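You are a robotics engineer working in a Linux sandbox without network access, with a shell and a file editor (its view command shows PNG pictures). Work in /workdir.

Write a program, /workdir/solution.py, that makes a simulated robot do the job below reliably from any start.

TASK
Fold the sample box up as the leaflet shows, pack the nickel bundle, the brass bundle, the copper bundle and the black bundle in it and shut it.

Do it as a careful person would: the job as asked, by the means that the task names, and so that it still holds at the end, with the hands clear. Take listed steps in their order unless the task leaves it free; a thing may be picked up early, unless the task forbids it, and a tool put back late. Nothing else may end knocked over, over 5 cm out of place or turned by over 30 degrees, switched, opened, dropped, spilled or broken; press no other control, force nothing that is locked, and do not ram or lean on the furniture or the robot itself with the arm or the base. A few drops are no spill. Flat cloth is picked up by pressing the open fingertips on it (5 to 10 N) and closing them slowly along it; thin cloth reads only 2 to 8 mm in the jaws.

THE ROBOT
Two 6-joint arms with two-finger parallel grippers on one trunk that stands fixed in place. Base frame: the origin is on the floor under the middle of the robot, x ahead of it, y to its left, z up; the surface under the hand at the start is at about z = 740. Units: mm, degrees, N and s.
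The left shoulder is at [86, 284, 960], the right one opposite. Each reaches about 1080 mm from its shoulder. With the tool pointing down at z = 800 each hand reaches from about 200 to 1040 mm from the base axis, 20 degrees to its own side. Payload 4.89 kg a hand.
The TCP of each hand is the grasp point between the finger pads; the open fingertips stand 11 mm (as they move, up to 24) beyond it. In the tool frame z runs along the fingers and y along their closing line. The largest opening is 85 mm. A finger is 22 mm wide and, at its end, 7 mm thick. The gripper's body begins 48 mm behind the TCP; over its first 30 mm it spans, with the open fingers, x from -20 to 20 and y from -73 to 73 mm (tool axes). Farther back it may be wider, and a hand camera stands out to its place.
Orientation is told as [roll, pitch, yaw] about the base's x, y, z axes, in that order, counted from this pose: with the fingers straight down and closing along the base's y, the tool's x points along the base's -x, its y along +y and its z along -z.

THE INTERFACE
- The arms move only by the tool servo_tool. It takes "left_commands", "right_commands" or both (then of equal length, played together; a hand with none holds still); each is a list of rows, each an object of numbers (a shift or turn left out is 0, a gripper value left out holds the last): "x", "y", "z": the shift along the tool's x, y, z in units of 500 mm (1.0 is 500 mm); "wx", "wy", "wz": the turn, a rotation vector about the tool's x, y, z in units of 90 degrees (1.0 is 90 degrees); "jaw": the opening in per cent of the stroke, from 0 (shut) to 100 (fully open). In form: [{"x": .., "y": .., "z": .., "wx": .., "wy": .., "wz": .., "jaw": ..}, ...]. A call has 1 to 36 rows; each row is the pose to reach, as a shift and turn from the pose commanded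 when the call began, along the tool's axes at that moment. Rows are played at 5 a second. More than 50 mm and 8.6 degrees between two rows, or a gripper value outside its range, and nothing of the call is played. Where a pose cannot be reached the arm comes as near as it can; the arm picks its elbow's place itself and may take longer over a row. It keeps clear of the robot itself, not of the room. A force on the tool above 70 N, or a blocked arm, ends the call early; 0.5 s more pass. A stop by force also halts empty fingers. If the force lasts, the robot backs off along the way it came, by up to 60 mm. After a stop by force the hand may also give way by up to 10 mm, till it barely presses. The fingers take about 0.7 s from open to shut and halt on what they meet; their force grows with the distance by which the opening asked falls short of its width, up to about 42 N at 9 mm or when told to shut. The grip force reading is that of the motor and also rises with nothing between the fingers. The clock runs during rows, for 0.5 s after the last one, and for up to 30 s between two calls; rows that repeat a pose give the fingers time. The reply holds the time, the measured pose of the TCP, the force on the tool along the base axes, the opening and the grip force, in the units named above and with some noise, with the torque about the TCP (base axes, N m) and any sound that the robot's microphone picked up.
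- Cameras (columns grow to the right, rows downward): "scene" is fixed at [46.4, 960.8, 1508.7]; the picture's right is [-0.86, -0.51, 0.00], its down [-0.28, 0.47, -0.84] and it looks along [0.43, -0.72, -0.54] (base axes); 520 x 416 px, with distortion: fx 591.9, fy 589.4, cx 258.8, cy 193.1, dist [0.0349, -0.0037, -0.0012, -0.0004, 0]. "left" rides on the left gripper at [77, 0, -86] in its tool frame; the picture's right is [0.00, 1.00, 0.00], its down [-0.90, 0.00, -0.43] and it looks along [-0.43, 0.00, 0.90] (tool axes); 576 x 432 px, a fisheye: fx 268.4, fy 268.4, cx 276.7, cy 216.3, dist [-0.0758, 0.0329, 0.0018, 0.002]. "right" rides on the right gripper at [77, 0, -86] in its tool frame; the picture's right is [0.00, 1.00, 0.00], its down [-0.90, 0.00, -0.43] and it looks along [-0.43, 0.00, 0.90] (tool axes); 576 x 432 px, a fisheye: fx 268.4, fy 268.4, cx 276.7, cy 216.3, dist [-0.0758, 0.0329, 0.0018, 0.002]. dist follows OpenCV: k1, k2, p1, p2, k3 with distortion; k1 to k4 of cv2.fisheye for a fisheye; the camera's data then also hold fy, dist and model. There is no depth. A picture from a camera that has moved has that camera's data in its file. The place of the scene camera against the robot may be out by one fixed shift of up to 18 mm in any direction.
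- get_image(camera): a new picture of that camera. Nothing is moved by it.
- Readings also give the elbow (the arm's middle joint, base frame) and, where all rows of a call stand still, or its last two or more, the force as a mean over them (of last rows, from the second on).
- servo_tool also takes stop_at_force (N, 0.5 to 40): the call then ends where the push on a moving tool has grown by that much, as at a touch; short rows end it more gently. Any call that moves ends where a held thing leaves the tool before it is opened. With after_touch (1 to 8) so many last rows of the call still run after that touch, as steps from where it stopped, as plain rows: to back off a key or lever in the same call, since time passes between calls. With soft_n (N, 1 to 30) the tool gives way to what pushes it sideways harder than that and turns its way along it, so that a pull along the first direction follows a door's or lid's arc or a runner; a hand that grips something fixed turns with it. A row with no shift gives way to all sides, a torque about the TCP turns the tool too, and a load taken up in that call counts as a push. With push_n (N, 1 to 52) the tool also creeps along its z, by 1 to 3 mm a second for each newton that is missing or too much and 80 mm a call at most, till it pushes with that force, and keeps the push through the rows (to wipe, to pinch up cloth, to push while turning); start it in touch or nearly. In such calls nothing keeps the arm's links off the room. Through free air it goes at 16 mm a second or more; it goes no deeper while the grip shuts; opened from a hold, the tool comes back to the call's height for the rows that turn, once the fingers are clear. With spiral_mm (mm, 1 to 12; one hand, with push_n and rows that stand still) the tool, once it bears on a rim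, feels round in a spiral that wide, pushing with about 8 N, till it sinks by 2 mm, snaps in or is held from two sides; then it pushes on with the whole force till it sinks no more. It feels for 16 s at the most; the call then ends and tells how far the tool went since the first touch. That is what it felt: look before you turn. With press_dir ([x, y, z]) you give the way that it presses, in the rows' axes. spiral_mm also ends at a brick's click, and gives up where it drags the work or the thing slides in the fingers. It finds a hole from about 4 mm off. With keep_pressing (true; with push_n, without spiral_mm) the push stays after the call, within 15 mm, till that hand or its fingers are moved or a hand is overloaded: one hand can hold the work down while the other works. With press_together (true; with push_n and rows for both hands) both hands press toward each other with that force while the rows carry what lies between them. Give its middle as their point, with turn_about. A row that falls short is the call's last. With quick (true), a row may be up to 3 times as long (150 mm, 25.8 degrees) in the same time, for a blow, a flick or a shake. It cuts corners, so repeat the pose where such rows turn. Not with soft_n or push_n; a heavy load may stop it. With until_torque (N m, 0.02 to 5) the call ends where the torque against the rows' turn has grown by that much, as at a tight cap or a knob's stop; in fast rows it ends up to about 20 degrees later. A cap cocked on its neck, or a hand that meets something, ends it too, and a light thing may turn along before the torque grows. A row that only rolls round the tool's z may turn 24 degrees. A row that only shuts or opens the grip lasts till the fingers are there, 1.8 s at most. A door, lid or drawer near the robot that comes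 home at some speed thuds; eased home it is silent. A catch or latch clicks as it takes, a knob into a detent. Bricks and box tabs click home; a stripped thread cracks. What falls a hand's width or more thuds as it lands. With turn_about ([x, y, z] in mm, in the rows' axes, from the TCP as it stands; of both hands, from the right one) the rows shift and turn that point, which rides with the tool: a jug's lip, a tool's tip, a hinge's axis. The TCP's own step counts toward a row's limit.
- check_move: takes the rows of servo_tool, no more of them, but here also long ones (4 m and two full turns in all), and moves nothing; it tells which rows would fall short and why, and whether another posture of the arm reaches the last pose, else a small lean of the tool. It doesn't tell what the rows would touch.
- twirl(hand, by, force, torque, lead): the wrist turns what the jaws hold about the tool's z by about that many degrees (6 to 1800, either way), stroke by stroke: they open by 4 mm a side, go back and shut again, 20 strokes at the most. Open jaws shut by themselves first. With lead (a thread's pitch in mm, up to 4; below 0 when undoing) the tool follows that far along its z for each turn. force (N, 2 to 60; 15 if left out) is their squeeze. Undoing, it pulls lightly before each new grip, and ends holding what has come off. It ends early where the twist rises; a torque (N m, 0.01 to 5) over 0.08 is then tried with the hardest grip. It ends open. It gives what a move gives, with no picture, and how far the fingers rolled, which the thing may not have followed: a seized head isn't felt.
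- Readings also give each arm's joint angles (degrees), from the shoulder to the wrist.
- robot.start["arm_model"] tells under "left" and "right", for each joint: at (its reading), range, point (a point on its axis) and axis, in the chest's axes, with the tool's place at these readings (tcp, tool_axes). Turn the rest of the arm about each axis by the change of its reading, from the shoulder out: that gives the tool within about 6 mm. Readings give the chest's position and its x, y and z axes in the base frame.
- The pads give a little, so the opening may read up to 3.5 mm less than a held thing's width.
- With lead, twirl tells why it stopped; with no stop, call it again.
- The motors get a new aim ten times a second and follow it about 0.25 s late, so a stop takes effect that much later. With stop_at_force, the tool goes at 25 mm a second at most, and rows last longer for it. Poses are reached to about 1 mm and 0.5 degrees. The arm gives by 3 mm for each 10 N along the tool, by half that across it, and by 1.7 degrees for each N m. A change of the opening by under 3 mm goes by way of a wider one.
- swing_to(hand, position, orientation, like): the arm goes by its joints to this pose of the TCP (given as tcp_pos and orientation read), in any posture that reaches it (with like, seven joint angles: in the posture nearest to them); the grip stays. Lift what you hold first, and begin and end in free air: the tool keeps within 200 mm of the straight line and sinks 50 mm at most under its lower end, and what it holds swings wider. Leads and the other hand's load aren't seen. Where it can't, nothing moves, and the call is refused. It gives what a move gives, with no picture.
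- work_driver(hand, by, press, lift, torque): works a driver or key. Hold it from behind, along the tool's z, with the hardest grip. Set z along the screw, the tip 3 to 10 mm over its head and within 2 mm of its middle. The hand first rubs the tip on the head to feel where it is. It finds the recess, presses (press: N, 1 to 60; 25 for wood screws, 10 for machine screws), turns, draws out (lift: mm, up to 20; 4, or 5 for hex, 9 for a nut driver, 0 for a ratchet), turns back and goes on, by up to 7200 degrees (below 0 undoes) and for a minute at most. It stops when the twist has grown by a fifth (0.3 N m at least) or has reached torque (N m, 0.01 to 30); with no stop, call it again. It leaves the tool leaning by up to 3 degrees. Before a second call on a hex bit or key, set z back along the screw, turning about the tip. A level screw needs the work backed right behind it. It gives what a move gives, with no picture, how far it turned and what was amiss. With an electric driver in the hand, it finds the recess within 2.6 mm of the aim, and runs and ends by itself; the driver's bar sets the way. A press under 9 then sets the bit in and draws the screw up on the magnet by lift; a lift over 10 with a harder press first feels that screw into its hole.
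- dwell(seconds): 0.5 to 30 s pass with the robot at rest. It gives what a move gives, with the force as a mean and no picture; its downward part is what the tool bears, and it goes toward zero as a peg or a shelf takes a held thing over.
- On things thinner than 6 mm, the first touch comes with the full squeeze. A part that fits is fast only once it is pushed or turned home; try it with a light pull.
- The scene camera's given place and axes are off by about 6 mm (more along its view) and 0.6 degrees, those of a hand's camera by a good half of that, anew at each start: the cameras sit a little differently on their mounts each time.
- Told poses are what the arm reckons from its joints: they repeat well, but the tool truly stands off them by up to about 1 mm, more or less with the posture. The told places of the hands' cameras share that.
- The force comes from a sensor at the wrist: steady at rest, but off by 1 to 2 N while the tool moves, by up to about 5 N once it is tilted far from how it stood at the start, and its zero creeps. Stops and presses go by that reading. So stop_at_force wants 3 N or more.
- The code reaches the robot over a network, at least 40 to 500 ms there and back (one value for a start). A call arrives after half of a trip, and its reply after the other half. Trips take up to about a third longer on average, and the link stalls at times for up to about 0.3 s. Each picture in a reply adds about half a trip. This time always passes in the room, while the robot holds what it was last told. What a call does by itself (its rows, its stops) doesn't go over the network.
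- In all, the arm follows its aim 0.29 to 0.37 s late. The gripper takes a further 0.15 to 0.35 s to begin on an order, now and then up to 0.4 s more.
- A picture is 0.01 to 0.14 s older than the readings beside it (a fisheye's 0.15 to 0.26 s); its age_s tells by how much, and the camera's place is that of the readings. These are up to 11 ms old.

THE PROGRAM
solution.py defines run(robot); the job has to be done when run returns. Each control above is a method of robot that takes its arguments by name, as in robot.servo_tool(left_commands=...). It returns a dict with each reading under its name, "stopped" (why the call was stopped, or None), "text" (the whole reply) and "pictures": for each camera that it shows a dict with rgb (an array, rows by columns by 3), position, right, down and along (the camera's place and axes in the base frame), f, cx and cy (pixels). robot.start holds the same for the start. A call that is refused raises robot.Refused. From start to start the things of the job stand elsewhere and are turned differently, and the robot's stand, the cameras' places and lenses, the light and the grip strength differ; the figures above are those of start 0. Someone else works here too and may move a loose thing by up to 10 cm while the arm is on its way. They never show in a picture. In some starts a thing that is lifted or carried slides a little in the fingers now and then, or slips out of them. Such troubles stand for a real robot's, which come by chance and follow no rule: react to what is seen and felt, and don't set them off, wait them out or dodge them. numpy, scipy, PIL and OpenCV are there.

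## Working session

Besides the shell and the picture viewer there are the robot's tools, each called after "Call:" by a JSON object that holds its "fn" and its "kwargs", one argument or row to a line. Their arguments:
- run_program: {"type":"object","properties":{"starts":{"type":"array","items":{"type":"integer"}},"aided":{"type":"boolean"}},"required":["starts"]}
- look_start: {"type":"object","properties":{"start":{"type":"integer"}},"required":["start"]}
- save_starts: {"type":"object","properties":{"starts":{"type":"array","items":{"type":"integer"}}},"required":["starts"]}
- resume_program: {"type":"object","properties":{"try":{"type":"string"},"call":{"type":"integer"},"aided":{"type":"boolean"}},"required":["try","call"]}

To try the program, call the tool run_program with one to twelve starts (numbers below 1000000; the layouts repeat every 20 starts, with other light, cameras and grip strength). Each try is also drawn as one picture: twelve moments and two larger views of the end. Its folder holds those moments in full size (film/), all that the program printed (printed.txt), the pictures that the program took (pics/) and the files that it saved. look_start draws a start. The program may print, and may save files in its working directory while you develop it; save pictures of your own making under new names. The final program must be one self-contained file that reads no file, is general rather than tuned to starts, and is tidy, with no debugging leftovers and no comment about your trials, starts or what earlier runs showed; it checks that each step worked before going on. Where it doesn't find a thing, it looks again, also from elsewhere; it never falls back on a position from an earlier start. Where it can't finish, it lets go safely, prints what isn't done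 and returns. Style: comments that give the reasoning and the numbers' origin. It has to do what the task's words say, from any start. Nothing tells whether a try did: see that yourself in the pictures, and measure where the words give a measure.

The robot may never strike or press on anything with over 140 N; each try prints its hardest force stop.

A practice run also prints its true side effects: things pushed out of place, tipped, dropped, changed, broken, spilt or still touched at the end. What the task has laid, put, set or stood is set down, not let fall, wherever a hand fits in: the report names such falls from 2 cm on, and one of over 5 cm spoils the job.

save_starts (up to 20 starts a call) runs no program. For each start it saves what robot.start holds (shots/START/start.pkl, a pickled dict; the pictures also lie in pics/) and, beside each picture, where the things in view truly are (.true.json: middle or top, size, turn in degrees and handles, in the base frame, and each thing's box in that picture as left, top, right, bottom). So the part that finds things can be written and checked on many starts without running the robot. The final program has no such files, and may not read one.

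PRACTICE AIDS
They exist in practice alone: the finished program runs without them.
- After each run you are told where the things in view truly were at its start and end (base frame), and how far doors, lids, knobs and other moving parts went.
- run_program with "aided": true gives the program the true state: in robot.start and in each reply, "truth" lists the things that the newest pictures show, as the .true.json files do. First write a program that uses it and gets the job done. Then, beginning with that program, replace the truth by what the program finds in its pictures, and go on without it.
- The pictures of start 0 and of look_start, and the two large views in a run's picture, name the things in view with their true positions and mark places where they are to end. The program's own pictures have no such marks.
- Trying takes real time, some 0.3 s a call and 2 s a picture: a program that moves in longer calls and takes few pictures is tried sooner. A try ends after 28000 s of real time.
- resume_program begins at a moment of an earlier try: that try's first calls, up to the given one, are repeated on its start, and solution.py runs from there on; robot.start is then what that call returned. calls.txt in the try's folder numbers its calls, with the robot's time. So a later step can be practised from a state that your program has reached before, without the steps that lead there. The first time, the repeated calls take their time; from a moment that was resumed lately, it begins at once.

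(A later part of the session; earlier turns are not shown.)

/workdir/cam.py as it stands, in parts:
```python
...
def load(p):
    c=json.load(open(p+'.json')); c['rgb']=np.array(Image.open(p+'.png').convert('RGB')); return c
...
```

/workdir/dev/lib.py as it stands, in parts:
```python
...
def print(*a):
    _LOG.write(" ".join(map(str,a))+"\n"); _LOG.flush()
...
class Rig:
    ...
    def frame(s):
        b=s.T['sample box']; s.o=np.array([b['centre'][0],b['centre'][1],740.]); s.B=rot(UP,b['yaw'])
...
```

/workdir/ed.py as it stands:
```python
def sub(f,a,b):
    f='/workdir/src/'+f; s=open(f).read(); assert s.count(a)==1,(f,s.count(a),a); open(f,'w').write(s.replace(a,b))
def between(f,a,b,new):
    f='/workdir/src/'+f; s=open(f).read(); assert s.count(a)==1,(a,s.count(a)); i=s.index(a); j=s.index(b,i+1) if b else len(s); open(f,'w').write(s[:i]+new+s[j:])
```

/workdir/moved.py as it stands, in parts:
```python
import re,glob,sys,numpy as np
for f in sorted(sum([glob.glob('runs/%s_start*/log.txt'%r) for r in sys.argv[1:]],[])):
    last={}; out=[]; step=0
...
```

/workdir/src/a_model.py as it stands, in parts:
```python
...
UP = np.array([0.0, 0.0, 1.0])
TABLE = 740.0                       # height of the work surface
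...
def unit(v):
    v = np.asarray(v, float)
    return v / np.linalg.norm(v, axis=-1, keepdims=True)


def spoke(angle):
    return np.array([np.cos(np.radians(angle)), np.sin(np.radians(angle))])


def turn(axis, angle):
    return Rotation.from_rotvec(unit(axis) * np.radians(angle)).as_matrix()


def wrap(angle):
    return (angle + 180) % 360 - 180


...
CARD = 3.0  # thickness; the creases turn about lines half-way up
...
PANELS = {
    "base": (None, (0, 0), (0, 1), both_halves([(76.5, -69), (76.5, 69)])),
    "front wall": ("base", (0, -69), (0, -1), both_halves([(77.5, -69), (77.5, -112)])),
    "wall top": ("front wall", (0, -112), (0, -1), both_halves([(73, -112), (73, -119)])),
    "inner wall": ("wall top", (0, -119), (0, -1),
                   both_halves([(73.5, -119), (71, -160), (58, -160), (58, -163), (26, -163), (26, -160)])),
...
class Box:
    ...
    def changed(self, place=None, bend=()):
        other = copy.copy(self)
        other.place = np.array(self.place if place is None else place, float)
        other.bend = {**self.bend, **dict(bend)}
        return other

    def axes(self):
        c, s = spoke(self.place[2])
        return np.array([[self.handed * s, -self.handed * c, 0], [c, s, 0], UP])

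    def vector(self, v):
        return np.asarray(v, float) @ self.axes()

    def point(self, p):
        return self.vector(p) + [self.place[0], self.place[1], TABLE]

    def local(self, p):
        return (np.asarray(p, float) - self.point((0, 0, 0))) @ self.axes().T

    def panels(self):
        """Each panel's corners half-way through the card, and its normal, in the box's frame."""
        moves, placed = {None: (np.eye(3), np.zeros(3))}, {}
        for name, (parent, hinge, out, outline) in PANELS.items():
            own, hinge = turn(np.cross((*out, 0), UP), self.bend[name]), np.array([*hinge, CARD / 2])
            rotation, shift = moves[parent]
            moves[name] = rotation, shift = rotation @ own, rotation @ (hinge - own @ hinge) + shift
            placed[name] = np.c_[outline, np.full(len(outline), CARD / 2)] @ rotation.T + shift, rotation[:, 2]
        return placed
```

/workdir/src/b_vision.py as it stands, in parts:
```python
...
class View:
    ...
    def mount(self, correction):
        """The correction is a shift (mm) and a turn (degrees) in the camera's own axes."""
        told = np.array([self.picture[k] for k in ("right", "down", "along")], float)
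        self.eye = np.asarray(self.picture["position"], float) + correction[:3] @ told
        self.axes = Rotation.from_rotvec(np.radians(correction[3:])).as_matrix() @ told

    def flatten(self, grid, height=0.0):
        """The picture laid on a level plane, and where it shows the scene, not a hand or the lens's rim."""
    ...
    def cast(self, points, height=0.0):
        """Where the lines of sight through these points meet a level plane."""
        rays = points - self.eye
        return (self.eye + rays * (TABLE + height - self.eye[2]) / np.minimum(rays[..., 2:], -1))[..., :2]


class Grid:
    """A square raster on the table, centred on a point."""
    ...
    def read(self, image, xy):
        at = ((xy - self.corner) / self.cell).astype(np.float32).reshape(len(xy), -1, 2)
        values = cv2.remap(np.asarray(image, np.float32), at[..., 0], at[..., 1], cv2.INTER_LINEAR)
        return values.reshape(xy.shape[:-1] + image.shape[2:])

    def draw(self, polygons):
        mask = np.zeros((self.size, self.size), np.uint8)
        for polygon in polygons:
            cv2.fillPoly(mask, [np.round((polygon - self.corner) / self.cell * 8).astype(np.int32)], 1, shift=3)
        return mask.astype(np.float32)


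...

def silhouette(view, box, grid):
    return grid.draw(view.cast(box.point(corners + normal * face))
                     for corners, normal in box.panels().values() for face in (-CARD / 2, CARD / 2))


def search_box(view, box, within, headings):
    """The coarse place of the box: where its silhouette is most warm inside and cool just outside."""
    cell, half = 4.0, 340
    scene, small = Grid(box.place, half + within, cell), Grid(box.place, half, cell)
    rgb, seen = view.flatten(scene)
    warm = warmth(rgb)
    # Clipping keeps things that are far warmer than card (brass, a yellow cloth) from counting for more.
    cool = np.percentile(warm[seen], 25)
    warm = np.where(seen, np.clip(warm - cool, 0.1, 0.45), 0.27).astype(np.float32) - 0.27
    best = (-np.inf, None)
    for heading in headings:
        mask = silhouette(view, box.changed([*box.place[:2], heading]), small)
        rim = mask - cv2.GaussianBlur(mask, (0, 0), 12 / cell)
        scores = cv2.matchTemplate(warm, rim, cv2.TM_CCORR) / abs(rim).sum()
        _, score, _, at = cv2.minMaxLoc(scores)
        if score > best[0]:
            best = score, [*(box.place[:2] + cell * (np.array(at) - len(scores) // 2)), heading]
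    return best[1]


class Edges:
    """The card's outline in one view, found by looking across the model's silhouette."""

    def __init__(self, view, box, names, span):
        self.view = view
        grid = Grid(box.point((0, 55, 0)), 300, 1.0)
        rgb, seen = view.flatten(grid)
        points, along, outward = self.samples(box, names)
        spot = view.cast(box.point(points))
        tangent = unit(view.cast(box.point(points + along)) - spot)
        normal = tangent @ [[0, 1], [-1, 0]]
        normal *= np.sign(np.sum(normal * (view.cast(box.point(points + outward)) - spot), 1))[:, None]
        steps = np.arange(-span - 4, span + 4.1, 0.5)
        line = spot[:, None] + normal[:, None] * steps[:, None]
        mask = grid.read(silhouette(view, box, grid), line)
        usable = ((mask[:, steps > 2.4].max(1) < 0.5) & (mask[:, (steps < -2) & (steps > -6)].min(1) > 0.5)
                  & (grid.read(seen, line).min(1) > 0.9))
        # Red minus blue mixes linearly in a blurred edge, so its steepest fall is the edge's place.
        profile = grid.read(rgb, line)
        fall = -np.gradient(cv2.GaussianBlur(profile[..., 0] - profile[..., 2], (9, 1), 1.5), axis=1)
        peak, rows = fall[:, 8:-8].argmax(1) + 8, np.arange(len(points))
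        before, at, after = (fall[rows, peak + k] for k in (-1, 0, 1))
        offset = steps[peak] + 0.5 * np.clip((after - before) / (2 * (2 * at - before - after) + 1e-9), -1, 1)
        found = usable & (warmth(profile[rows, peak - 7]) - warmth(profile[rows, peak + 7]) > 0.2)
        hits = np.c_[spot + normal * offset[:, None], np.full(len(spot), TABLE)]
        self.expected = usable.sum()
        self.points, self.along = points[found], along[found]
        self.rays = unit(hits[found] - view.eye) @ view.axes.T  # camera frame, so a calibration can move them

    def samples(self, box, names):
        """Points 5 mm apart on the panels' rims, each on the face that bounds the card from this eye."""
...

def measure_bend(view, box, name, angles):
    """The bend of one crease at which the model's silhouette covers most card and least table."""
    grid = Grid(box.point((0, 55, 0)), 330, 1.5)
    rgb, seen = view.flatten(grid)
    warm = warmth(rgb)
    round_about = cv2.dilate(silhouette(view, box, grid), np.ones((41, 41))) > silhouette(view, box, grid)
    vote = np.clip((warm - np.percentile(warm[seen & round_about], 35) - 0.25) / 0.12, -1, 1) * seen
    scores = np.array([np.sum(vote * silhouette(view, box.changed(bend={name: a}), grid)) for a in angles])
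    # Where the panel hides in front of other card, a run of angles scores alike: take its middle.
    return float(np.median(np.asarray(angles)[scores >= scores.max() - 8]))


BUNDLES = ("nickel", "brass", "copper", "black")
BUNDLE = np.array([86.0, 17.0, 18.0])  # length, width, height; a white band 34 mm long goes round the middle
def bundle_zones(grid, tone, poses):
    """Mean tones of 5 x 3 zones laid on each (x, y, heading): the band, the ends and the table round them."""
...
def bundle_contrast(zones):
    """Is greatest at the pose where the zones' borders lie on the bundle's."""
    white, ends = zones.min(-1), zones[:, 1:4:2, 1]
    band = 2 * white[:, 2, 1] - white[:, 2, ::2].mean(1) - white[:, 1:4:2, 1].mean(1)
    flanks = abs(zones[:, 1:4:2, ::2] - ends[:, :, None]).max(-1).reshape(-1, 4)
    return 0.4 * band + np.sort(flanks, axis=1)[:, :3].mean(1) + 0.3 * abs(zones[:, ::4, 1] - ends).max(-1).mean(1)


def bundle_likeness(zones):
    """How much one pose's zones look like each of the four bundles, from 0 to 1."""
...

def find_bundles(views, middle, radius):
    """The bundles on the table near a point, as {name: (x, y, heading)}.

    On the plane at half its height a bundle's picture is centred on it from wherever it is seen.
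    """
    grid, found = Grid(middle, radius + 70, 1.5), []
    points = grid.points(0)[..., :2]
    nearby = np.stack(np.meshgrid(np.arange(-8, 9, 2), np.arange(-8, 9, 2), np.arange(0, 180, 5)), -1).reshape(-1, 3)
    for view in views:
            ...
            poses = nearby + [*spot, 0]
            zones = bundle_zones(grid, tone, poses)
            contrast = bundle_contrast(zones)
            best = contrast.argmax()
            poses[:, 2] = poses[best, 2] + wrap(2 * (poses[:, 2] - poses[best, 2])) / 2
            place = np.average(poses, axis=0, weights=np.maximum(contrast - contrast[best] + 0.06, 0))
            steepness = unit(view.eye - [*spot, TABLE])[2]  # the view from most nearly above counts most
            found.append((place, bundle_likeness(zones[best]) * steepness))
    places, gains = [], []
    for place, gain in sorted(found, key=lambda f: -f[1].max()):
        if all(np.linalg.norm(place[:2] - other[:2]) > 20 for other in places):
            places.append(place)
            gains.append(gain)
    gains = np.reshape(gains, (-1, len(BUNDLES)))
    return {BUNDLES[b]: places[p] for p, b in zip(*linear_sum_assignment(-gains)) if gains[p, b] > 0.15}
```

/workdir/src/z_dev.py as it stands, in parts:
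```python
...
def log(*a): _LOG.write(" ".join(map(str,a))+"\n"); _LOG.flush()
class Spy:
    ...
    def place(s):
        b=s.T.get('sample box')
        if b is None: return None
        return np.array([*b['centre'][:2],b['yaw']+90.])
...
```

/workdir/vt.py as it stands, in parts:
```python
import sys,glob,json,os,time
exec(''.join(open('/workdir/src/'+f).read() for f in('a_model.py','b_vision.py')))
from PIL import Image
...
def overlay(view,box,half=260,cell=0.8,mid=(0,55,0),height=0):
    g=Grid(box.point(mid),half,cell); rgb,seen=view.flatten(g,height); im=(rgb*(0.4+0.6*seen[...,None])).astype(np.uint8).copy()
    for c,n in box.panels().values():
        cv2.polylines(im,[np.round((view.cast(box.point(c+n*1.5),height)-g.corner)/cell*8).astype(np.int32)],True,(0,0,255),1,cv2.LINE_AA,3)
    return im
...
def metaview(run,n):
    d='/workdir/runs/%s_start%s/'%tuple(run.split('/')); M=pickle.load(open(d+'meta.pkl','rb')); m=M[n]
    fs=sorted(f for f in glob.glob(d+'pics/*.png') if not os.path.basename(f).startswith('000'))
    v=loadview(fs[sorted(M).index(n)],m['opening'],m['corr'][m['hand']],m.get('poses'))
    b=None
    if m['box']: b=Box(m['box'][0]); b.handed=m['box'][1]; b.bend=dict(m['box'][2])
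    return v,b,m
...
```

```bash
cd /workdir; cp -r src src_033; cat > e1.py <<'E'
from ed import *
between('a_model.py','    def panels(self):',None,'''    def moves(self):
        """For each panel, the rotation and the shift that take it from the flat blank to where it is."""
        moves = {None: (np.eye(3), np.zeros(3))}
        for name, (parent, hinge, out, _) in PANELS.items():
            own, hinge = turn((out[1], -out[0], 0), self.bend[name]), np.array([*hinge, CARD / 2])
            rotation, shift = moves[parent]
            moves[name] = rotation @ own, rotation @ (hinge - own @ hinge) + shift
        return [moves[name] for name in PANELS]

    def faces(self):
        """The corners of both faces of each panel, in the base frame."""
        return [self.point(np.c_[outline, np.full(len(outline), z)] @ rotation.T + shift)
                for (*_, outline), (rotation, shift) in zip(PANELS.values(), self.moves()) for z in (0, CARD)]


''')
sub('a_model.py','''    return Rotation.from_rotvec(unit(axis) * np.radians(angle)).as_matrix()
''','''    return cv2.Rodrigues(unit(axis) * np.radians(angle))[0]
''')
between('b_vision.py','def silhouette(','def search_box','''def silhouette(view, box, grid):
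    return grid.draw(map(view.cast, box.faces()))


''')
between('b_vision.py','class Edges:','        spot = view.cast','''def rim_samples():
    """Points 5 mm apart on the flat blank's rims, as (panel's number, point, way along the rim, way out)."""
    for number, (*_, outline) in enumerate(PANELS.values()):
        corners = np.c_[outline, np.full(len(outline), CARD / 2)]
        for a, b in zip(corners, np.roll(corners, -1, 0)):
            along, out = unit(b - a), np.cross(unit(b - a), UP)
            for distance in np.arange(4, np.linalg.norm(b - a) - 3.9, 5):
                yield number, a + along * distance, along, out * np.sign(out @ (a - corners.mean(0)))


class Edges:
    """The card's outline in one view, found by looking across the model's silhouette."""

    SAMPLES = [np.array(column) for column in zip(*rim_samples())]

    def __init__(self, view, box, span):
        self.view, self.samples = view, self.SAMPLES
        grid = Grid(box.point((0, 55, 0)), 300, 1.0)
        rgb, seen = view.flatten(grid)
        # Of the two edges of a 3 mm rim, the one that bounds the card depends on where the eye is.
        points, along, outward, normal = self.placed(box)
        face = -np.sign(np.sum((view.eye - points) * normal, 1) * np.sum((view.eye - points) * outward, 1))
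        self.samples = [self.samples[0], self.samples[1] + np.outer(face, UP) * CARD / 2, *self.samples[2:]]
        points = self.placed(box)[0]
''')
sub('b_vision.py','''        spot = view.cast(box.point(points))
        tangent = unit(view.cast(box.point(points + along)) - spot)
        normal = tangent @ [[0, 1], [-1, 0]]
        normal *= np.sign(np.sum(normal * (view.cast(box.point(points + outward)) - spot), 1))[:, None]
''','''        spot = view.cast(points)
        normal = unit(view.cast(points + along) - spot) @ [[0, 1], [-1, 0]]
        normal *= np.sign(np.sum(normal * (view.cast(points + outward) - spot), 1))[:, None]
''')
between('b_vision.py','        self.points, self.along = points[found]','def measure_bend','''        self.samples = [column[found] for column in self.samples]
        self.rays = unit(hits[found] - view.eye) @ view.axes.T  # camera frame, so a calibration can move them

    def placed(self, box):
        """The samples on this box, in the base frame: points, ways along and out, and their panels' normals."""
        numbers, *vectors = self.samples
        rotation, shift = (np.array(part)[numbers] for part in zip(*box.moves()))
        points, along, out = (np.einsum("nij,nj->ni", rotation, v) for v in vectors)
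        return box.point(points + shift), box.vector(along), box.vector(out), box.vector(rotation[:, :, 2])

    def misses(self, box):
        """By how many mm each line of sight passes its edge of the model."""
        points, along, *_ = self.placed(box)
        return np.sum((points - self.view.eye) * unit(np.cross(along, self.rays @ self.view.axes)), 1)


def fit_box(views, box, correction=None):
    """Refine the box's place on its edges; given their camera's `correction`, refine that in place too.

    Flat panels are exactly flat, bent ones only known to some degrees, so their bends give way in the fit.
    Returns the box and the share of the expected edge points that lie within 1.5 mm of the model.
    """
    bent = [name for name in PANELS if box.bend[name]]
    start = np.r_[box.place, [box.bend[name] for name in bent]]

    def model(values):
        for view in views if correction is not None else ():
            view.mount(values[-6:])
        return box.changed(values[:3], zip(bent, values[3:]))

    def misses(values):
        # Weak pulls: the box toward how it was, the camera toward its told mount (4 mm, 0.4 degrees).
        trial = model(values)
        pulls = (values - np.r_[start, np.zeros(6)]) * ([0.05] * 3 + [PULL] * len(bent) + [0.15] * 3 + [1.5] * 3)
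        return np.concatenate([e.misses(trial) for e in edges] + [pulls])

    values = np.r_[start, np.zeros(6) if correction is None else correction]
    for span, tolerance in ((12, 2.0), (6, 1.0), (3, 0.6)):
        edges = [Edges(view, model(values), span) for view in views]
        values = least_squares(misses, values, loss="cauchy", f_scale=tolerance, max_nfev=15).x
    share = np.sum(abs(misses(values)[:-len(values)]) < 1.5) / max(40, sum(e.expected for e in edges))
    if correction is not None:
        correction[:] = values[-6:]
    return box.changed(values[:3]), share


PULL = 0.4
''')
E
python e1.py; sed -i 's/for c,n in box.panels().values():/for c in box.faces()[1::2]:/; s/view.cast(box.point(c+n\*1.5),height)/view.cast(c,height)/' vt.py
cat > t11.py <<'E'
import vt,sys,re
from vt import *
from multiprocessing import Pool
old={}
exec(''.join(open('/workdir/src_033/'+f).read() for f in('a_model.py','b_vision.py')),old)
def steps(d):
    S={}; s=0
    for l in open(d+'/log.txt'):
        if l.startswith('== step'): s=int(l.split()[2])
        if 'LOOK' in l: S[int(l.split()[0][1:])]=s
    return S
def err(b,m):
    d=b.vector(np.eye(3))@np.r_[b.place[:2]-m['place'][:2],0]; return [d[0],d[1],wrap(b.place[2]-m['place'][2])]
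def one(a):
    r,n,s=a; v,b,m=metaview(r,n)
    ob=old['Box'](b.place); ob.handed=b.handed; ob.bend=b.bend
    f,q=old['fit_box']([v],ob,m['marks']); o=[err(f,m)+[q]]
    for p in map(float,sys.argv[1:]):
        vt.PULL=p; f,q=fit_box([v],b); o.append(err(f,m)+[q])
    return s,m['where'][-2] if m['where'][-1]=='inspect' else 'carry',o,r,n
jobs=[]
for r in('033/14','033/1','033/17','033/3','033/6','033/5','033/10'):
    d='runs/%s_start%s'%tuple(r.split('/')); M=pickle.load(open(d+'/meta.pkl','rb')); S=steps(d); seen={}
    for n,m in M.items():
        if m['where'][-1] in('inspect','pack'):
            k=(S[n],m['where'][-2],m['where'][-1]); seen[k]=seen.get(k,0)+1
            if seen[k]==1: jobs.append((r,n,S[n]))
t=time.time(); R=Pool(2).map(one,jobs); print(len(R),time.time()-t); pickle.dump(R,open('t11.pkl','wb'))
for k in sorted({r[:2] for r in R}):
    A=np.array([r[2] for r in R if r[:2]==k]); print('%2d %-12s %d'%(k[0],k[1][:12],len(A)),*['| %4.1f %4.1f %4.1f ±%.1f %.1f %.1f q%.2f'%(*A[:,i,:3].mean(0),*A[:,i,:3].std(0),A[:,i,3].min()) for i in range(A.shape[1])])
E
OMP_NUM_THREADS=1 python t11.py 0.4 1.5
```

```text
140 47.81154227256775
 1 crease       7 | -1.0 -0.1 -0.1 ±1.0 1.0 0.3 q0.90 | -1.0 -0.1 -0.1 ±1.0 1.0 0.3 q0.92 | -1.0 -0.1 -0.1 ±1.0 1.0 0.3 q0.92
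 1 pin          7 | -0.6 -0.5  0.0 ±1.1 0.6 0.3 q0.90 | -0.6 -0.5  0.0 ±1.1 0.6 0.3 q0.91 | -0.6 -0.5  0.0 ±1.1 0.6 0.3 q0.91
 2 make_room    5 | -1.0 -0.2 -0.0 ±1.2 0.8 0.2 q0.84 | -1.0 -0.1 -0.0 ±1.2 0.8 0.2 q0.88 | -1.0 -0.1 -0.0 ±1.2 0.8 0.2 q0.88
 3 crease       7 |  0.4  1.1  0.0 ±0.7 1.5 0.2 q0.86 |  0.4  1.1  0.1 ±0.6 1.5 0.2 q0.90 |  0.4  1.1  0.0 ±0.6 1.5 0.2 q0.90
 3 pin          5 | -1.1 -0.6 -0.1 ±1.3 1.0 0.3 q0.95 | -1.1 -0.7 -0.1 ±1.3 0.9 0.3 q0.95 | -1.1 -0.7 -0.1 ±1.3 0.9 0.3 q0.95
 4 fold_ears    7 | -0.5  0.3  0.1 ±0.8 1.2 0.2 q0.86 | -0.7  0.4  0.0 ±0.8 1.1 0.2 q0.85 | -0.7  0.4  0.0 ±0.8 1.1 0.2 q0.85
 5 fold_ears    7 | -0.3 -1.0  0.0 ±0.8 0.7 0.3 q0.67 | -0.3 -1.0  0.1 ±0.8 0.7 0.3 q0.85 | -0.3 -1.0  0.1 ±0.8 0.7 0.3 q0.85
 5 pin          7 | -0.6 -0.5  0.1 ±0.9 1.5 0.2 q0.66 | -0.6 -0.5  0.1 ±0.9 1.5 0.2 q0.87 | -0.6 -0.5  0.1 ±0.9 1.5 0.2 q0.87
 6 straighten_s 7 | -0.2 -1.2 -0.0 ±0.9 0.8 0.4 q0.67 | -0.2 -1.2 -0.0 ±0.9 0.8 0.4 q0.86 | -0.2 -1.2 -0.0 ±0.9 0.8 0.4 q0.86
 7 crease_inner 7 | -0.4 -0.5 -0.1 ±0.8 0.9 0.3 q0.62 | -0.2 -0.8 -0.0 ±0.8 1.1 0.3 q0.98 | -0.2 -0.9 -0.0 ±0.8 1.1 0.3 q0.98
 7 pin          1 | -0.0  0.4 -0.8 ±0.0 0.0 0.0 q0.75 |  0.4  0.4 -0.7 ±0.0 0.0 0.0 q1.00 |  0.4  0.4 -0.7 ±0.0 0.0 0.0 q1.00
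 8 pin          2 | -1.2 -1.0 -0.2 ±2.5 1.1 0.3 q0.20 | -0.2 -1.4  0.5 ±0.4 0.8 0.0 q0.98 | -0.0 -1.2  0.4 ±0.2 0.6 0.0 q0.98
 8 raise_front_ 7 |  0.1 -0.3 -0.2 ±1.2 0.8 0.6 q0.20 | -0.4 -0.9 -0.1 ±0.8 1.1 0.3 q0.79 | -0.3 -1.0 -0.1 ±0.8 1.2 0.3 q0.79
 9 latch_front_ 5 | -0.4  0.4  0.3 ±0.6 1.1 0.2 q0.93 | -0.4  0.4  0.3 ±0.6 1.0 0.2 q0.95 | -0.4  0.4  0.3 ±0.6 1.0 0.2 q0.93
10 make_room    4 | -0.5 -0.2 -0.0 ±0.9 0.6 0.5 q0.81 | -0.2  0.8  0.0 ±0.9 1.4 0.4 q0.93 | -0.3  0.8  0.0 ±0.9 1.4 0.5 q0.92
11 crease       5 | -1.2 -0.2 -0.0 ±0.6 0.6 0.1 q0.92 | -1.3 -0.3 -0.1 ±0.4 0.6 0.1 q0.95 | -1.2 -0.3 -0.0 ±0.5 0.6 0.1 q0.94
11 pin          5 | -1.1 -0.5  0.1 ±0.9 0.9 0.3 q0.96 | -1.1 -0.5  0.1 ±0.9 0.9 0.3 q0.96 | -1.1 -0.5  0.1 ±0.9 0.9 0.3 q0.96
12 crease       5 | -3.0  0.5 -0.6 ±1.0 0.9 0.6 q0.83 | -1.7  0.5 -0.3 ±0.8 0.9 0.4 q0.89 | -1.6  0.5 -0.3 ±0.8 0.9 0.4 q0.91
13 crease       5 | -4.0  0.8 -0.5 ±0.6 0.9 0.5 q0.50 | -2.9 -0.1 -0.4 ±1.1 1.0 0.6 q0.89 | -2.8  0.0 -0.4 ±1.0 1.0 0.5 q0.88
14 pin          5 | -0.7 -0.4  0.0 ±0.8 0.9 0.2 q0.95 | -0.7 -0.8 -0.2 ±0.8 0.9 0.1 q0.93 | -0.8 -0.8 -0.2 ±0.8 0.9 0.2 q0.91
14 raise_back_w 5 | -0.7 -0.9  0.1 ±0.5 0.8 0.5 q0.97 | -1.2 -1.5  0.1 ±0.7 0.8 0.5 q0.85 | -1.0 -1.0  0.2 ±0.6 0.8 0.5 q0.87
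15 carry        5 | -0.5 -0.7  0.0 ±1.2 1.5 0.3 q0.97 | -0.6 -1.4  0.1 ±1.2 1.3 0.3 q0.98 | -0.6 -1.1  0.2 ±1.2 1.6 0.3 q0.97
16 carry        5 | -0.2 -0.5  0.1 ±1.0 1.8 0.3 q0.97 | -0.2  4.5  0.0 ±1.0 10.1 0.2 q0.63 | -0.3 -1.1  0.0 ±1.0 1.5 0.3 q0.98
17 carry        5 | -0.0 -0.6  0.1 ±0.7 1.4 0.3 q0.93 |  0.2 -0.7  0.1 ±0.6 1.1 0.3 q0.95 |  0.0 -0.8  0.1 ±0.7 1.2 0.3 q0.94
18 carry        5 | -0.3 -0.7  0.0 ±1.1 1.6 0.4 q0.93 |  0.2  3.9  0.2 ±1.8 10.6 0.3 q0.63 | -0.3 -1.2  0.1 ±1.1 1.7 0.3 q0.96
19 shut_lid     5 | -0.9 -0.4  0.2 ±0.6 0.9 0.6 q1.00 | -1.3 -1.4  0.2 ±0.7 0.8 0.6 q0.86 | -1.0 -0.6  0.2 ±0.6 0.8 0.7 q0.88
```

```bash
cd /workdir; cat > e2.py <<'E'
from ed import *
between('b_vision.py','    def misses(values):','def measure_bend','''    def misses(values):
        trial = model(values)
        return np.concatenate([e.misses(trial) for e in edges])

    def costs(values):
        # Far misses are other edges and count for little. Weak pulls keep the box near how it was, and the
        # camera near its told mount (4 mm, 0.4 degrees).
        pulls = (values - np.r_[start, np.zeros(6)]) * ([0.05] * 3 + [PULL] * len(bent) + [0.15] * 3 + [1.5] * 3)
        miss = misses(values)
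        return np.r_[np.sign(miss) * tolerance * np.sqrt(np.log1p((miss / tolerance) ** 2)), pulls]

    values = np.r_[start, np.zeros(6) if correction is None else correction]
    for span, tolerance in ((12, 2.0), (6, 1.0), (3, 0.6)):
        edges = [Edges(view, model(values), span) for view in views]
        values = least_squares(costs, values, max_nfev=15).x
    share = np.sum(abs(misses(values)) < 1.5) / max(40, sum(e.expected for e in edges))
    if correction is not None:
        correction[:] = values[-6:]
    return box.changed(values[:3]), share


PULL = 0.4
''')
E
python e2.py; OMP_NUM_THREADS=1 python t11.py 0.3 1.0 | cut -c1-19,56-
```

```text
140 50.254281759262
 1 crease       7 | -1.0 -0.1 -0.1 ±1.0 1.0 0.3 q0.92 | -0.9 -0.1 -0.1 ±1.0 1.0 0.3 q0.92
 1 pin          7 | -0.6 -0.5  0.0 ±1.1 0.6 0.3 q0.91 | -0.6 -0.5  0.0 ±1.1 0.6 0.3 q0.91
 2 make_room    5 | -1.0 -0.1 -0.0 ±1.2 0.8 0.2 q0.88 | -1.0 -0.1 -0.0 ±1.1 0.8 0.2 q0.88
 3 crease       7 |  0.4  1.1  0.1 ±0.6 1.5 0.2 q0.89 |  0.2  1.1  0.1 ±0.6 1.5 0.2 q0.89
 3 pin          5 | -1.1 -0.7 -0.1 ±1.3 0.9 0.3 q0.95 | -1.1 -0.7 -0.1 ±1.3 0.9 0.3 q0.95
 4 fold_ears    7 | -0.7  0.4  0.0 ±0.8 1.1 0.2 q0.85 | -0.7  0.4  0.0 ±0.8 1.1 0.2 q0.85
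 5 fold_ears    7 | -0.3 -1.0  0.0 ±0.8 0.7 0.3 q0.85 | -0.4 -1.0  0.0 ±0.8 0.7 0.3 q0.85
 5 pin          7 | -0.6 -0.5  0.1 ±0.9 1.5 0.2 q0.87 | -0.5 -0.5  0.1 ±0.8 1.5 0.2 q0.87
 6 straighten_s 7 | -0.2 -1.2 -0.0 ±0.8 0.8 0.4 q0.86 | -0.3 -1.1 -0.0 ±0.9 0.8 0.3 q0.53
 7 crease_inner 7 | -0.2 -0.8 -0.0 ±0.8 1.1 0.3 q0.98 | -0.2 -1.0 -0.0 ±0.7 1.1 0.3 q0.97
 7 pin          1 |  0.4  0.4 -0.7 ±0.0 0.0 0.0 q1.00 |  0.4  0.4 -0.7 ±0.0 0.0 0.0 q1.00
 8 pin          2 | -0.3 -1.5  0.5 ±0.4 0.8 0.0 q0.98 | -0.2 -2.0  0.5 ±0.3 0.8 0.0 q0.95
 8 raise_front_ 7 | -0.4 -0.9 -0.1 ±0.8 1.1 0.3 q0.79 | -0.3 -1.5 -0.1 ±0.6 1.1 0.3 q0.77
 9 latch_front_ 5 | -0.4  0.4  0.3 ±0.6 1.1 0.2 q0.94 | -0.4  0.3  0.3 ±0.6 1.0 0.2 q0.94
10 make_room    4 | -0.2  0.8  0.0 ±0.9 1.3 0.5 q0.91 | -0.4  0.6  0.0 ±0.9 1.2 0.5 q0.93
11 crease       5 | -1.3 -0.3 -0.1 ±0.4 0.6 0.1 q0.95 | -1.2 -0.3 -0.0 ±0.5 0.6 0.1 q0.94
11 pin          5 | -1.1 -0.5  0.1 ±0.9 0.9 0.3 q0.96 | -1.1 -0.5  0.1 ±0.9 0.9 0.3 q0.96
12 crease       5 | -1.7  0.5 -0.3 ±0.8 0.9 0.4 q0.90 | -1.5  0.5 -0.3 ±0.8 0.9 0.4 q0.88
13 crease       5 | -3.0  0.2 -0.4 ±1.1 0.9 0.6 q0.89 | -2.7  1.3 -0.4 ±1.1 0.8 0.5 q0.89
14 pin          5 | -0.7 -0.8 -0.2 ±0.8 0.9 0.1 q0.94 | -0.7 -0.8 -0.2 ±0.8 0.9 0.2 q0.91
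14 raise_back_w 5 | -1.1 -1.0  0.2 ±0.5 0.7 0.5 q0.87 | -0.9 -1.0  0.2 ±0.5 0.8 0.5 q0.91
15 carry        5 | -0.7 -0.9  0.2 ±1.2 2.1 0.3 q0.98 | -0.5 -1.1  0.1 ±1.2 1.7 0.2 q0.97
16 carry        5 | -0.3 -0.2  0.0 ±1.0 2.4 0.2 q0.98 | -0.3 -1.1  0.0 ±1.0 1.5 0.3 q0.98
17 carry        5 |  0.2 -1.3  0.1 ±0.6 1.7 0.3 q0.96 | -0.0 -1.3  0.1 ±0.8 1.1 0.3 q0.97
18 carry        5 | -0.3 -0.5  0.1 ±1.1 2.3 0.3 q0.98 | -0.3 -1.0  0.0 ±1.1 1.7 0.3 q0.89
19 shut_lid     5 | -1.3 -1.0  0.2 ±0.7 0.7 0.6 q0.86 | -1.1 -0.7  0.2 ±0.7 0.8 0.7 q0.88
```

```bash
cd /workdir; cat > e3.py <<'E'
from ed import *
sub('b_vision.py','''PULL = 0.4
''','')
sub('b_vision.py','[PULL]','[0.5]')
between('b_vision.py','def find_bundles(','    places, gains = [], []','''def white_bands(view, middle, radius, floor=0.0):
    """Each light patch near a point, as the (x, y, heading) that a bundle there would have and its zones.

    On the plane at half its height a bundle's picture is centred on it from wherever it is seen.
    """
    grid = Grid(middle, radius + 70, 1.5)
    points = grid.points(0)[..., :2]
    nearby = np.stack(np.meshgrid(np.arange(-8, 9, 2), np.arange(-8, 9, 2), np.arange(0, 180, 5)), -1).reshape(-1, 3)
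    rgb, seen = view.flatten(grid, floor + BUNDLE[2] / 2)
    tone = np.log(cv2.GaussianBlur(rgb, (0, 0), 1) + 12)
    white = tone.min(-1)
    blobs = cv2.GaussianBlur(white, (0, 0), 5) - cv2.GaussianBlur(white, (0, 0), 14)
    peaks = (blobs > 0.04) & (blobs == cv2.dilate(blobs, np.ones((13, 13))))
    peaks &= cv2.erode(np.uint8(seen), np.ones((15, 15))) > 0
    for spot in points[peaks & (np.linalg.norm(points - middle[:2], axis=-1) < radius)]:
        poses = nearby + [*spot, 0]
        zones = bundle_zones(grid, tone, poses)
        contrast = bundle_contrast(zones)
        best = contrast.argmax()
        poses[:, 2] = poses[best, 2] + wrap(2 * (poses[:, 2] - poses[best, 2])) / 2
        yield np.average(poses, axis=0, weights=np.maximum(contrast - contrast[best] + 0.06, 0)), zones[best]


def bundles_in_tray(view, box):
    """The (x, y, heading) of the bundles in the tray, where a band is the only thing that is light and not warm."""
    places = []
    for place, zones in sorted(white_bands(view, box.place, 90, CARD), key=lambda band: -band[1][2, 1].min()):
        band, card = zones[2, 1], np.median(zones[:, ::2], (0, 1))
        if (abs(box.local([*place[:2], TABLE])[:2]).max() < 66 and band[2] - card[2] > 0.4 and band[0] - band[2] < card[0] - card[2] - 0.15
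                and all(np.linalg.norm(place[:2] - other[:2]) > 14 for other in places)):
            places.append(place)
    return places


def find_bundles(views, middle, radius):
    """The bundles on the table near a point, as {name: (x, y, heading)}. The view from most nearly above counts most."""
    found = [(place, bundle_likeness(zones) * unit(view.eye - [*place[:2], TABLE])[2])
             for view in views for place, zones in white_bands(view, middle, radius)]
''')
E
python e3.py; cat > t12.py <<'E'
from vt import *
for r in sys.argv[1:]:
    M=pickle.load(open('runs/%s_start%s/meta.pkl'%tuple(r.split('/')),'rb'))
    ks=[k for k,m in M.items() if m['where'][-1]=='pack'][1::2]+[k for k,m in M.items() if m['where'][-2:] in(['raise_back_wall','inspect'],['shut_lid','inspect'])][:2]
    for n in ks:
        v,b,m=metaview(r,n); o=''
        for p,z in white_bands(v,b.place,90,CARD):
            l=b.local([*p[:2],TABLE]); band,card=z[2,1],np.median(z[:,::2],(0,1))
            if abs(l[:2]).max()<66: o+=' (%d,%d,%d| %.2f %.2f)'%(l[0],l[1],wrap(2*(p[2]-b.place[2]))/2,band[2]-card[2],card[0]-card[2]-band[0]+band[2])
        print(r,n,len(bundles_in_tray(v,b)),o)
E
python t12.py 033/14 033/5 033/1 033/17 033/6
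```

```text
033/14 232 1  (38,16,-31| 0.14 -0.00) (-44,2,0| 1.36 0.38)
033/14 247 2  (28,11,-66| 0.34 0.04) (-54,1,0| 1.38 0.29) (-19,0,0| 1.34 0.35)
033/14 260 3  (-21,0,0| 1.18 0.28) (-57,0,2| 1.19 0.25) (43,0,0| 1.35 0.35)
033/14 273 4  (-57,2,1| 1.28 0.26) (-24,0,1| 1.42 0.24) (11,2,1| 1.56 0.34) (48,1,-1| 1.61 0.34) (20,-61,-73| -0.05 -0.02)
033/14 219 0  (52,60,32| -0.08 -0.06) (-39,18,8| 0.14 0.01) (39,18,-29| 0.21 0.01)
033/14 275 4  (-49,62,23| 0.10 0.27) (-53,0,1| 1.40 0.28) (-20,-2,1| 1.64 0.31) (15,0,1| 1.63 0.34) (51,0,-1| 1.74 0.38)
033/5 251 1  (52,16,-15| 0.33 0.03) (-44,5,0| 1.23 0.35)
033/5 266 2  (35,5,-86| 0.19 0.06) (-18,1,-1| 1.19 0.37) (-55,3,3| 1.57 0.40)
033/5 279 3  (43,2,2| 1.26 0.37) (-20,2,-2| 1.27 0.37) (-58,5,2| 1.76 0.46) (-34,-61,66| -0.28 -0.27)
033/5 292 4  (49,1,-2| 1.42 0.35) (13,3,0| 1.42 0.37) (-22,1,2| 1.44 0.30) (-55,4,2| 1.70 0.42) (-26,-61,72| -0.12 -0.10)
033/5 238 0  (-58,64,-32| 0.07 -0.06) (52,21,-1| 0.28 0.05) (-44,23,18| 0.27 0.03)
033/5 294 4  (-42,59,30| 0.07 -0.06) (49,-1,-2| 1.52 0.34) (12,0,2| 1.49 0.37) (-21,-2,3| 1.48 0.32) (-55,1,2| 1.50 0.34)
033/1 249 1  (-22,-63,-65| 0.11 -0.17) (37,-60,61| 0.25 -0.16) (-45,1,1| 1.13 0.36) (1,-9,-60| 0.11 -0.01) (44,-13,-14| 0.02 0.01)
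033/1 264 2  (-2,-61,-58| 0.14 -0.28) (24,-59,-88| 0.50 -0.27) (-51,-14,-3| 1.52 0.36) (28,-17,-53| 0.06 -0.06) (-18,3,0| 1.10 0.33)
033/1 277 4  (7,-56,-75| 0.28 -0.29) (-55,-20,-22| 0.62 0.28) (-21,3,1| 1.20 0.34) (44,4,1| 1.43 0.36) (-57,27,-3| 1.65 0.32)
033/1 290 4  (20,-61,-79| 0.10 -0.28) (-53,-20,15| 0.36 0.17) (-22,2,-3| 1.42 0.33) (12,4,16| 1.52 0.42) (47,3,1| 1.79 0.36) (-55,27,0| 1.46 0.32)
033/1 236 0  (-36,-20,-9| -0.07 -0.01) (42,-18,-15| 0.07 -0.01) (-33,31,28| 0.14 -0.02) (33,36,-38| 0.06 -0.01)
033/1 292 5  (-52,-17,-3| 1.53 0.41) (-19,0,-3| 1.53 0.34) (14,2,12| 1.60 0.37) (48,1,1| 1.84 0.42) (-53,23,0| 1.51 0.30)
033/17 250 1  (50,9,13| 0.14 -0.00) (-45,4,0| 1.43 0.40)
033/17 265 2  (34,4,81| 0.12 -0.02) (-18,2,0| 1.14 0.31) (-57,-3,4| 1.32 0.39) (-36,-65,60| 0.01 -0.31)
033/17 278 4  (43,1,0| 1.40 0.40) (-60,26,4| 1.45 0.30) (-21,1,0| 1.29 0.35) (-58,-15,-3| 1.35 0.35)
033/17 291 5  (50,2,-4| 1.48 0.35) (11,2,26| 1.46 0.38) (-58,26,0| 1.45 0.33) (-25,1,5| 1.46 0.34) (-56,-13,5| 1.39 0.37)
033/17 237 0  (41,16,19| 0.13 -0.03) (-37,22,15| 0.18 0.03)
033/17 293 5  (-39,64,8| 0.05 0.04) (51,2,-4| 1.45 0.36) (14,1,-7| 1.37 0.37) (-56,23,2| 1.21 0.31) (-23,0,5| 1.40 0.30) (-55,1,1| 1.55 0.37) (-30,-64,70| -0.25 -0.42)
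033/6 270 1  (48,17,3| 0.13 -0.03) (-42,2,0| 1.26 0.37)
033/6 285 2  (50,16,-5| 0.14 -0.03) (-16,5,0| 1.28 0.36) (-49,-2,0| 1.51 0.34) (-26,-63,68| -0.35 -0.39)
033/6 298 3  (-18,7,0| 1.21 0.30) (45,3,0| 1.32 0.33) (-52,-14,0| 1.19 0.29) (35,-64,-82| -0.01 -0.29) (-25,-61,73| -0.28 -0.40)
033/6 311 4  (-19,6,2| 1.31 0.27) (15,5,0| 1.52 0.32) (49,2,-5| 1.50 0.29) (-51,-16,0| 1.19 0.29) (10,-63,-85| -0.00 -0.02)
033/6 257 0  (46,19,-2| 0.13 0.03) (-43,21,3| 0.12 0.01)
033/6 313 4  (-19,4,1| 1.38 0.26) (51,0,-5| 1.61 0.37) (15,2,0| 1.45 0.31) (-50,0,0| 1.50 0.31)
```

```bash
cd /workdir; cat t6.py | head -30; cat > t13.py <<'E'
from vt import *
from multiprocessing import Pool
def one(a):
    r,ns=a; vs=[metaview(r,n) for n in ns]; m=vs[0][2]
    if len(ns)==2: f=find_bundles([v[0] for v in vs],np.array([520,0]),400); names=BUNDLES
    else:
        p=m['poses'][m['hand']][0]; nm=min(BUNDLES,key=lambda n:np.linalg.norm(m['T'][n]['centre'][:2]-p[:2])); f=find_bundles([vs[0][0]],p,130); names=[nm]
    o=[]
    for n in names:
        t=m['T'][n]
        if n not in f: o.append((len(ns),n,r,ns,None)); continue
        d=f[n][:2]-t['centre'][:2]; o.append((len(ns),n,r,ns,[d@spoke(t['yaw']+90),d@spoke(t['yaw']),wrap(2*(f[n][2]-t['yaw']-90))/2]))
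    return o
jobs=[]
for d in sorted(sum([glob.glob('runs/%s_start*'%r) for r in sys.argv[1:]],[])):
    r=d[5:].replace('_start','/'); M=pickle.load(open(d+'/meta.pkl','rb')); ks=sorted(M)
    if not M[ks[0]].get('place') is None:
        jobs.append((r,ks[:2])); jobs+=[(r,[k]) for k in ks if M[k]['where'][-1]=='find']
t=time.time(); R=sum(Pool(2).map(one,jobs),[]); print(time.time()-t,[r[:4] for r in R if r[4] is None])
for k in sorted({r[:2] for r in R}):
    A=np.array([r[4] for r in R if r[:2]==k and r[4]]); print(k,len(A),'rms',np.sqrt((A**2).mean(0)),'max',abs(A).max(0))
E
OMP_NUM_THREADS=1 python t13.py 033; cat > e4.py <<'E'
from ed import *
sub('b_vision.py','''        poses = nearby + [*spot, 0]
        zones = bundle_zones(grid, tone, poses)
''','''        poses = nearby + [*spot, 0]
        pose = poses[bundle_contrast(bundle_zones(grid, tone, poses)).argmax()]
        # A glint on a metal end can outshine the band, so the true middle may lie further along.
        poses = pose + np.outer(np.arange(-36, 37, 3), [*spoke(pose[2]), 0])
        poses = nearby + poses[bundle_contrast(bundle_zones(grid, tone, poses)).argmax()] * [1, 1, 0]
        zones = bundle_zones(grid, tone, poses)
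''')
sub('b_vision.py','''        if (abs(box.local([*place[:2], TABLE])[:2]).max() < 66 and band[2] - card[2] > 0.4 and band[0] - band[2] < card[0] - card[2] - 0.15
                and all(np.linalg.norm(place[:2] - other[:2]) > 14 for other in places)):
''','''        if box.holds(place) and band[2] - card[2] > 0.8 and all(np.linalg.norm((place - p)[:2]) > 14 for p in places):
''')
sub('b_vision.py','where a band is the only thing that is light and not warm.','where a band is over twice as light in blue as the card.')
sub('a_model.py','''    def moves(self):''','''    def holds(self, place):
        """Whether a bundle with its middle at this place lies in the tray."""
        return abs(self.local([*place[:2], TABLE])[:2]).max() < 68

    def moves(self):''')
E
python e4.py; OMP_NUM_THREADS=1 python t13.py 033; cat > t12.py <<'E'
from vt import *
for r in sys.argv[1:]:
    M=pickle.load(open('runs/%s_start%s/meta.pkl'%tuple(r.split('/')),'rb'))
    ks=[k for k,m in M.items() if m['where'][-1]=='pack'][1::2]+[k for k,m in M.items() if m['where'][-2:] in(['raise_back_wall','inspect'],['shut_lid','inspect'])][:2]
    print(r,end=' ')
    for n in ks:
        v,b,m=metaview(r,n)
        print('|',*['%d,%d,%d'%(*b.local([*p[:2],TABLE])[:2],wrap(2*(p[2]-b.place[2]))/2) for p in bundles_in_tray(v,b)],end=' ')
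    print()
E
python t12.py 033/14 033/5 033/1 033/17 033/6
```

```text
from vt import *
import pickle
from lay import things
src=open('src/b_vision.py').read(); src=src[src.index('def find_bundles'):].replace("    return {BUNDLES[b]: places[p]","    DBG[:]=places,gains\n    return {BUNDLES[b]: np.r_[places[p],gains[p,b]]"); DBG=[]; exec(src)
def patch(v,c,h,txt):
    class G:
        def points(s,z):
            a,b=np.meshgrid(np.arange(-80,80,.9),np.arange(-55,55,.9)); p=c+a[...,None]*spoke(h)+b[...,None]*spoke(h+90); return np.dstack([p,a*0+749])
    r,s=v.flatten(G(),9); im=(r*(0.6+0.4*s[...,None])).astype(np.uint8).copy(); cv2.putText(im,txt,(2,14),0,0.45,(255,255,0)); return im
ims=[]
S=[(i,loadview('shots/%d/pics/000_%s.png'%(i,h),85)) for i in range(20) for h in('left','right')]+[(i,loadview(p)) for i in(13,0,17) for p in sorted(glob.glob('runs/030_start%d/pics/00[23]*.png'%i))]
for i,v in S:
    T=things(i); find_bundles([v],np.array([560,0]),350); cs=[np.array(T[n+' bundle']['centre'][:2]) for n in BUNDLES]
    for p,g in zip(*DBG):
        if g.max()>0.3 and min(np.linalg.norm(p[:2]-c) for c in cs)>20: ims.append(patch(v,p[:2],p[2],'FP %d %.2f'%(i,g.max())))
    for k,c in enumerate(cs):
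        if unit(v.eye-[*c,740])[2]>0.8 and v.flatten(Grid(c,20,10),9)[1].all():
            g=max([g[k] for p,g in zip(*DBG) if np.linalg.norm(p[:2]-c)<20]+[0])
            if g<0.4: ims.append(patch(v,c,T[BUNDLES[k]+' bundle']['yaw']+90,'low %d %.2f'%(i,g)))
montage(ims,8)
12.872049331665039 []
(1, 'black') 5 rms [2.63 1.23 1.5 ] max [4.27 2.16 2.75]
(1, 'brass') 5 rms [3.31 0.82 0.72] max [4.77 1.25 1.1 ]
(1, 'copper') 5 rms [3.61 0.7  1.41] max [5.44 1.1  2.  ]
(1, 'nickel') 5 rms [2.85 0.79 1.04] max [4.19 1.58 1.6 ]
(2, 'black') 8 rms [4.05 3.74 1.8 ] max [5.86 6.03 4.38]
(2, 'brass') 8 rms [4.1  5.15 0.77] max [7.72 9.39 1.15]
(2, 'copper') 8 rms [3.33 5.09 2.1 ] max [8.37 8.56 5.72]
(2, 'nickel') 8 rms [3.28 3.85 0.9 ] max [5.93 5.25 1.42]
25.71434497833252 []
(1, 'black') 5 rms [2.63 1.23 1.5 ] max [4.27 2.16 2.75]
(1, 'brass') 5 rms [3.31 0.82 0.72] max [4.77 1.25 1.1 ]
(1, 'copper') 5 rms [3.61 0.7  1.41] max [5.44 1.1  2.  ]
(1, 'nickel') 5 rms [2.85 0.79 1.04] max [4.19 1.58 1.6 ]
(2, 'black') 8 rms [4.05 3.74 1.8 ] max [5.86 6.03 4.38]
(2, 'brass') 8 rms [4.1  5.15 0.77] max [7.72 9.39 1.15]
(2, 'copper') 8 rms [3.33 5.09 2.1 ] max [8.37 8.56 5.72]
(2, 'nickel') 8 rms [3.28 3.85 0.9 ] max [5.93 5.25 1.42]
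033/14 | -44,2,0 | -19,0,0 -54,1,0 | -21,0,0 43,0,0 -58,2,2 | 11,2,1 -24,0,1 -57,2,1 48,1,-1 | | 15,0,1 -20,-2,1 51,0,-1 -53,0,1 
033/5 | -44,5,0 | -18,1,-1 -55,3,3 | 43,2,2 -20,2,-2 -58,5,2 | 13,3,0 49,1,-2 -22,1,2 -55,4,2 | | 49,-1,-2 12,0,2 -21,-2,3 -55,1,2 
033/1 | -45,2,1 | -18,3,0 -52,1,-3 | 44,4,1 -54,-13,-3 -21,3,1 -55,2,-3 | 47,3,1 12,4,16 -22,2,-3 -54,-11,-3 | | 48,1,1 14,2,12 -19,0,-3 -53,0,-3 21,-66,89 
033/17 | -45,4,0 | -18,2,0 -57,3,2 | 43,1,0 -21,1,0 -59,1,3 | 11,2,26 50,2,-4 -25,1,5 -57,2,2 | | 14,1,-7 -23,0,5 51,2,-4 -54,1,1 
033/6 | -42,2,0 | -16,5,0 -49,2,0 | 45,3,0 -18,7,0 -52,3,0 | 15,5,0 49,2,-5 -51,3,0 -19,6,2 | | -19,4,1 15,2,0 -50,1,0 51,0,-5 
```

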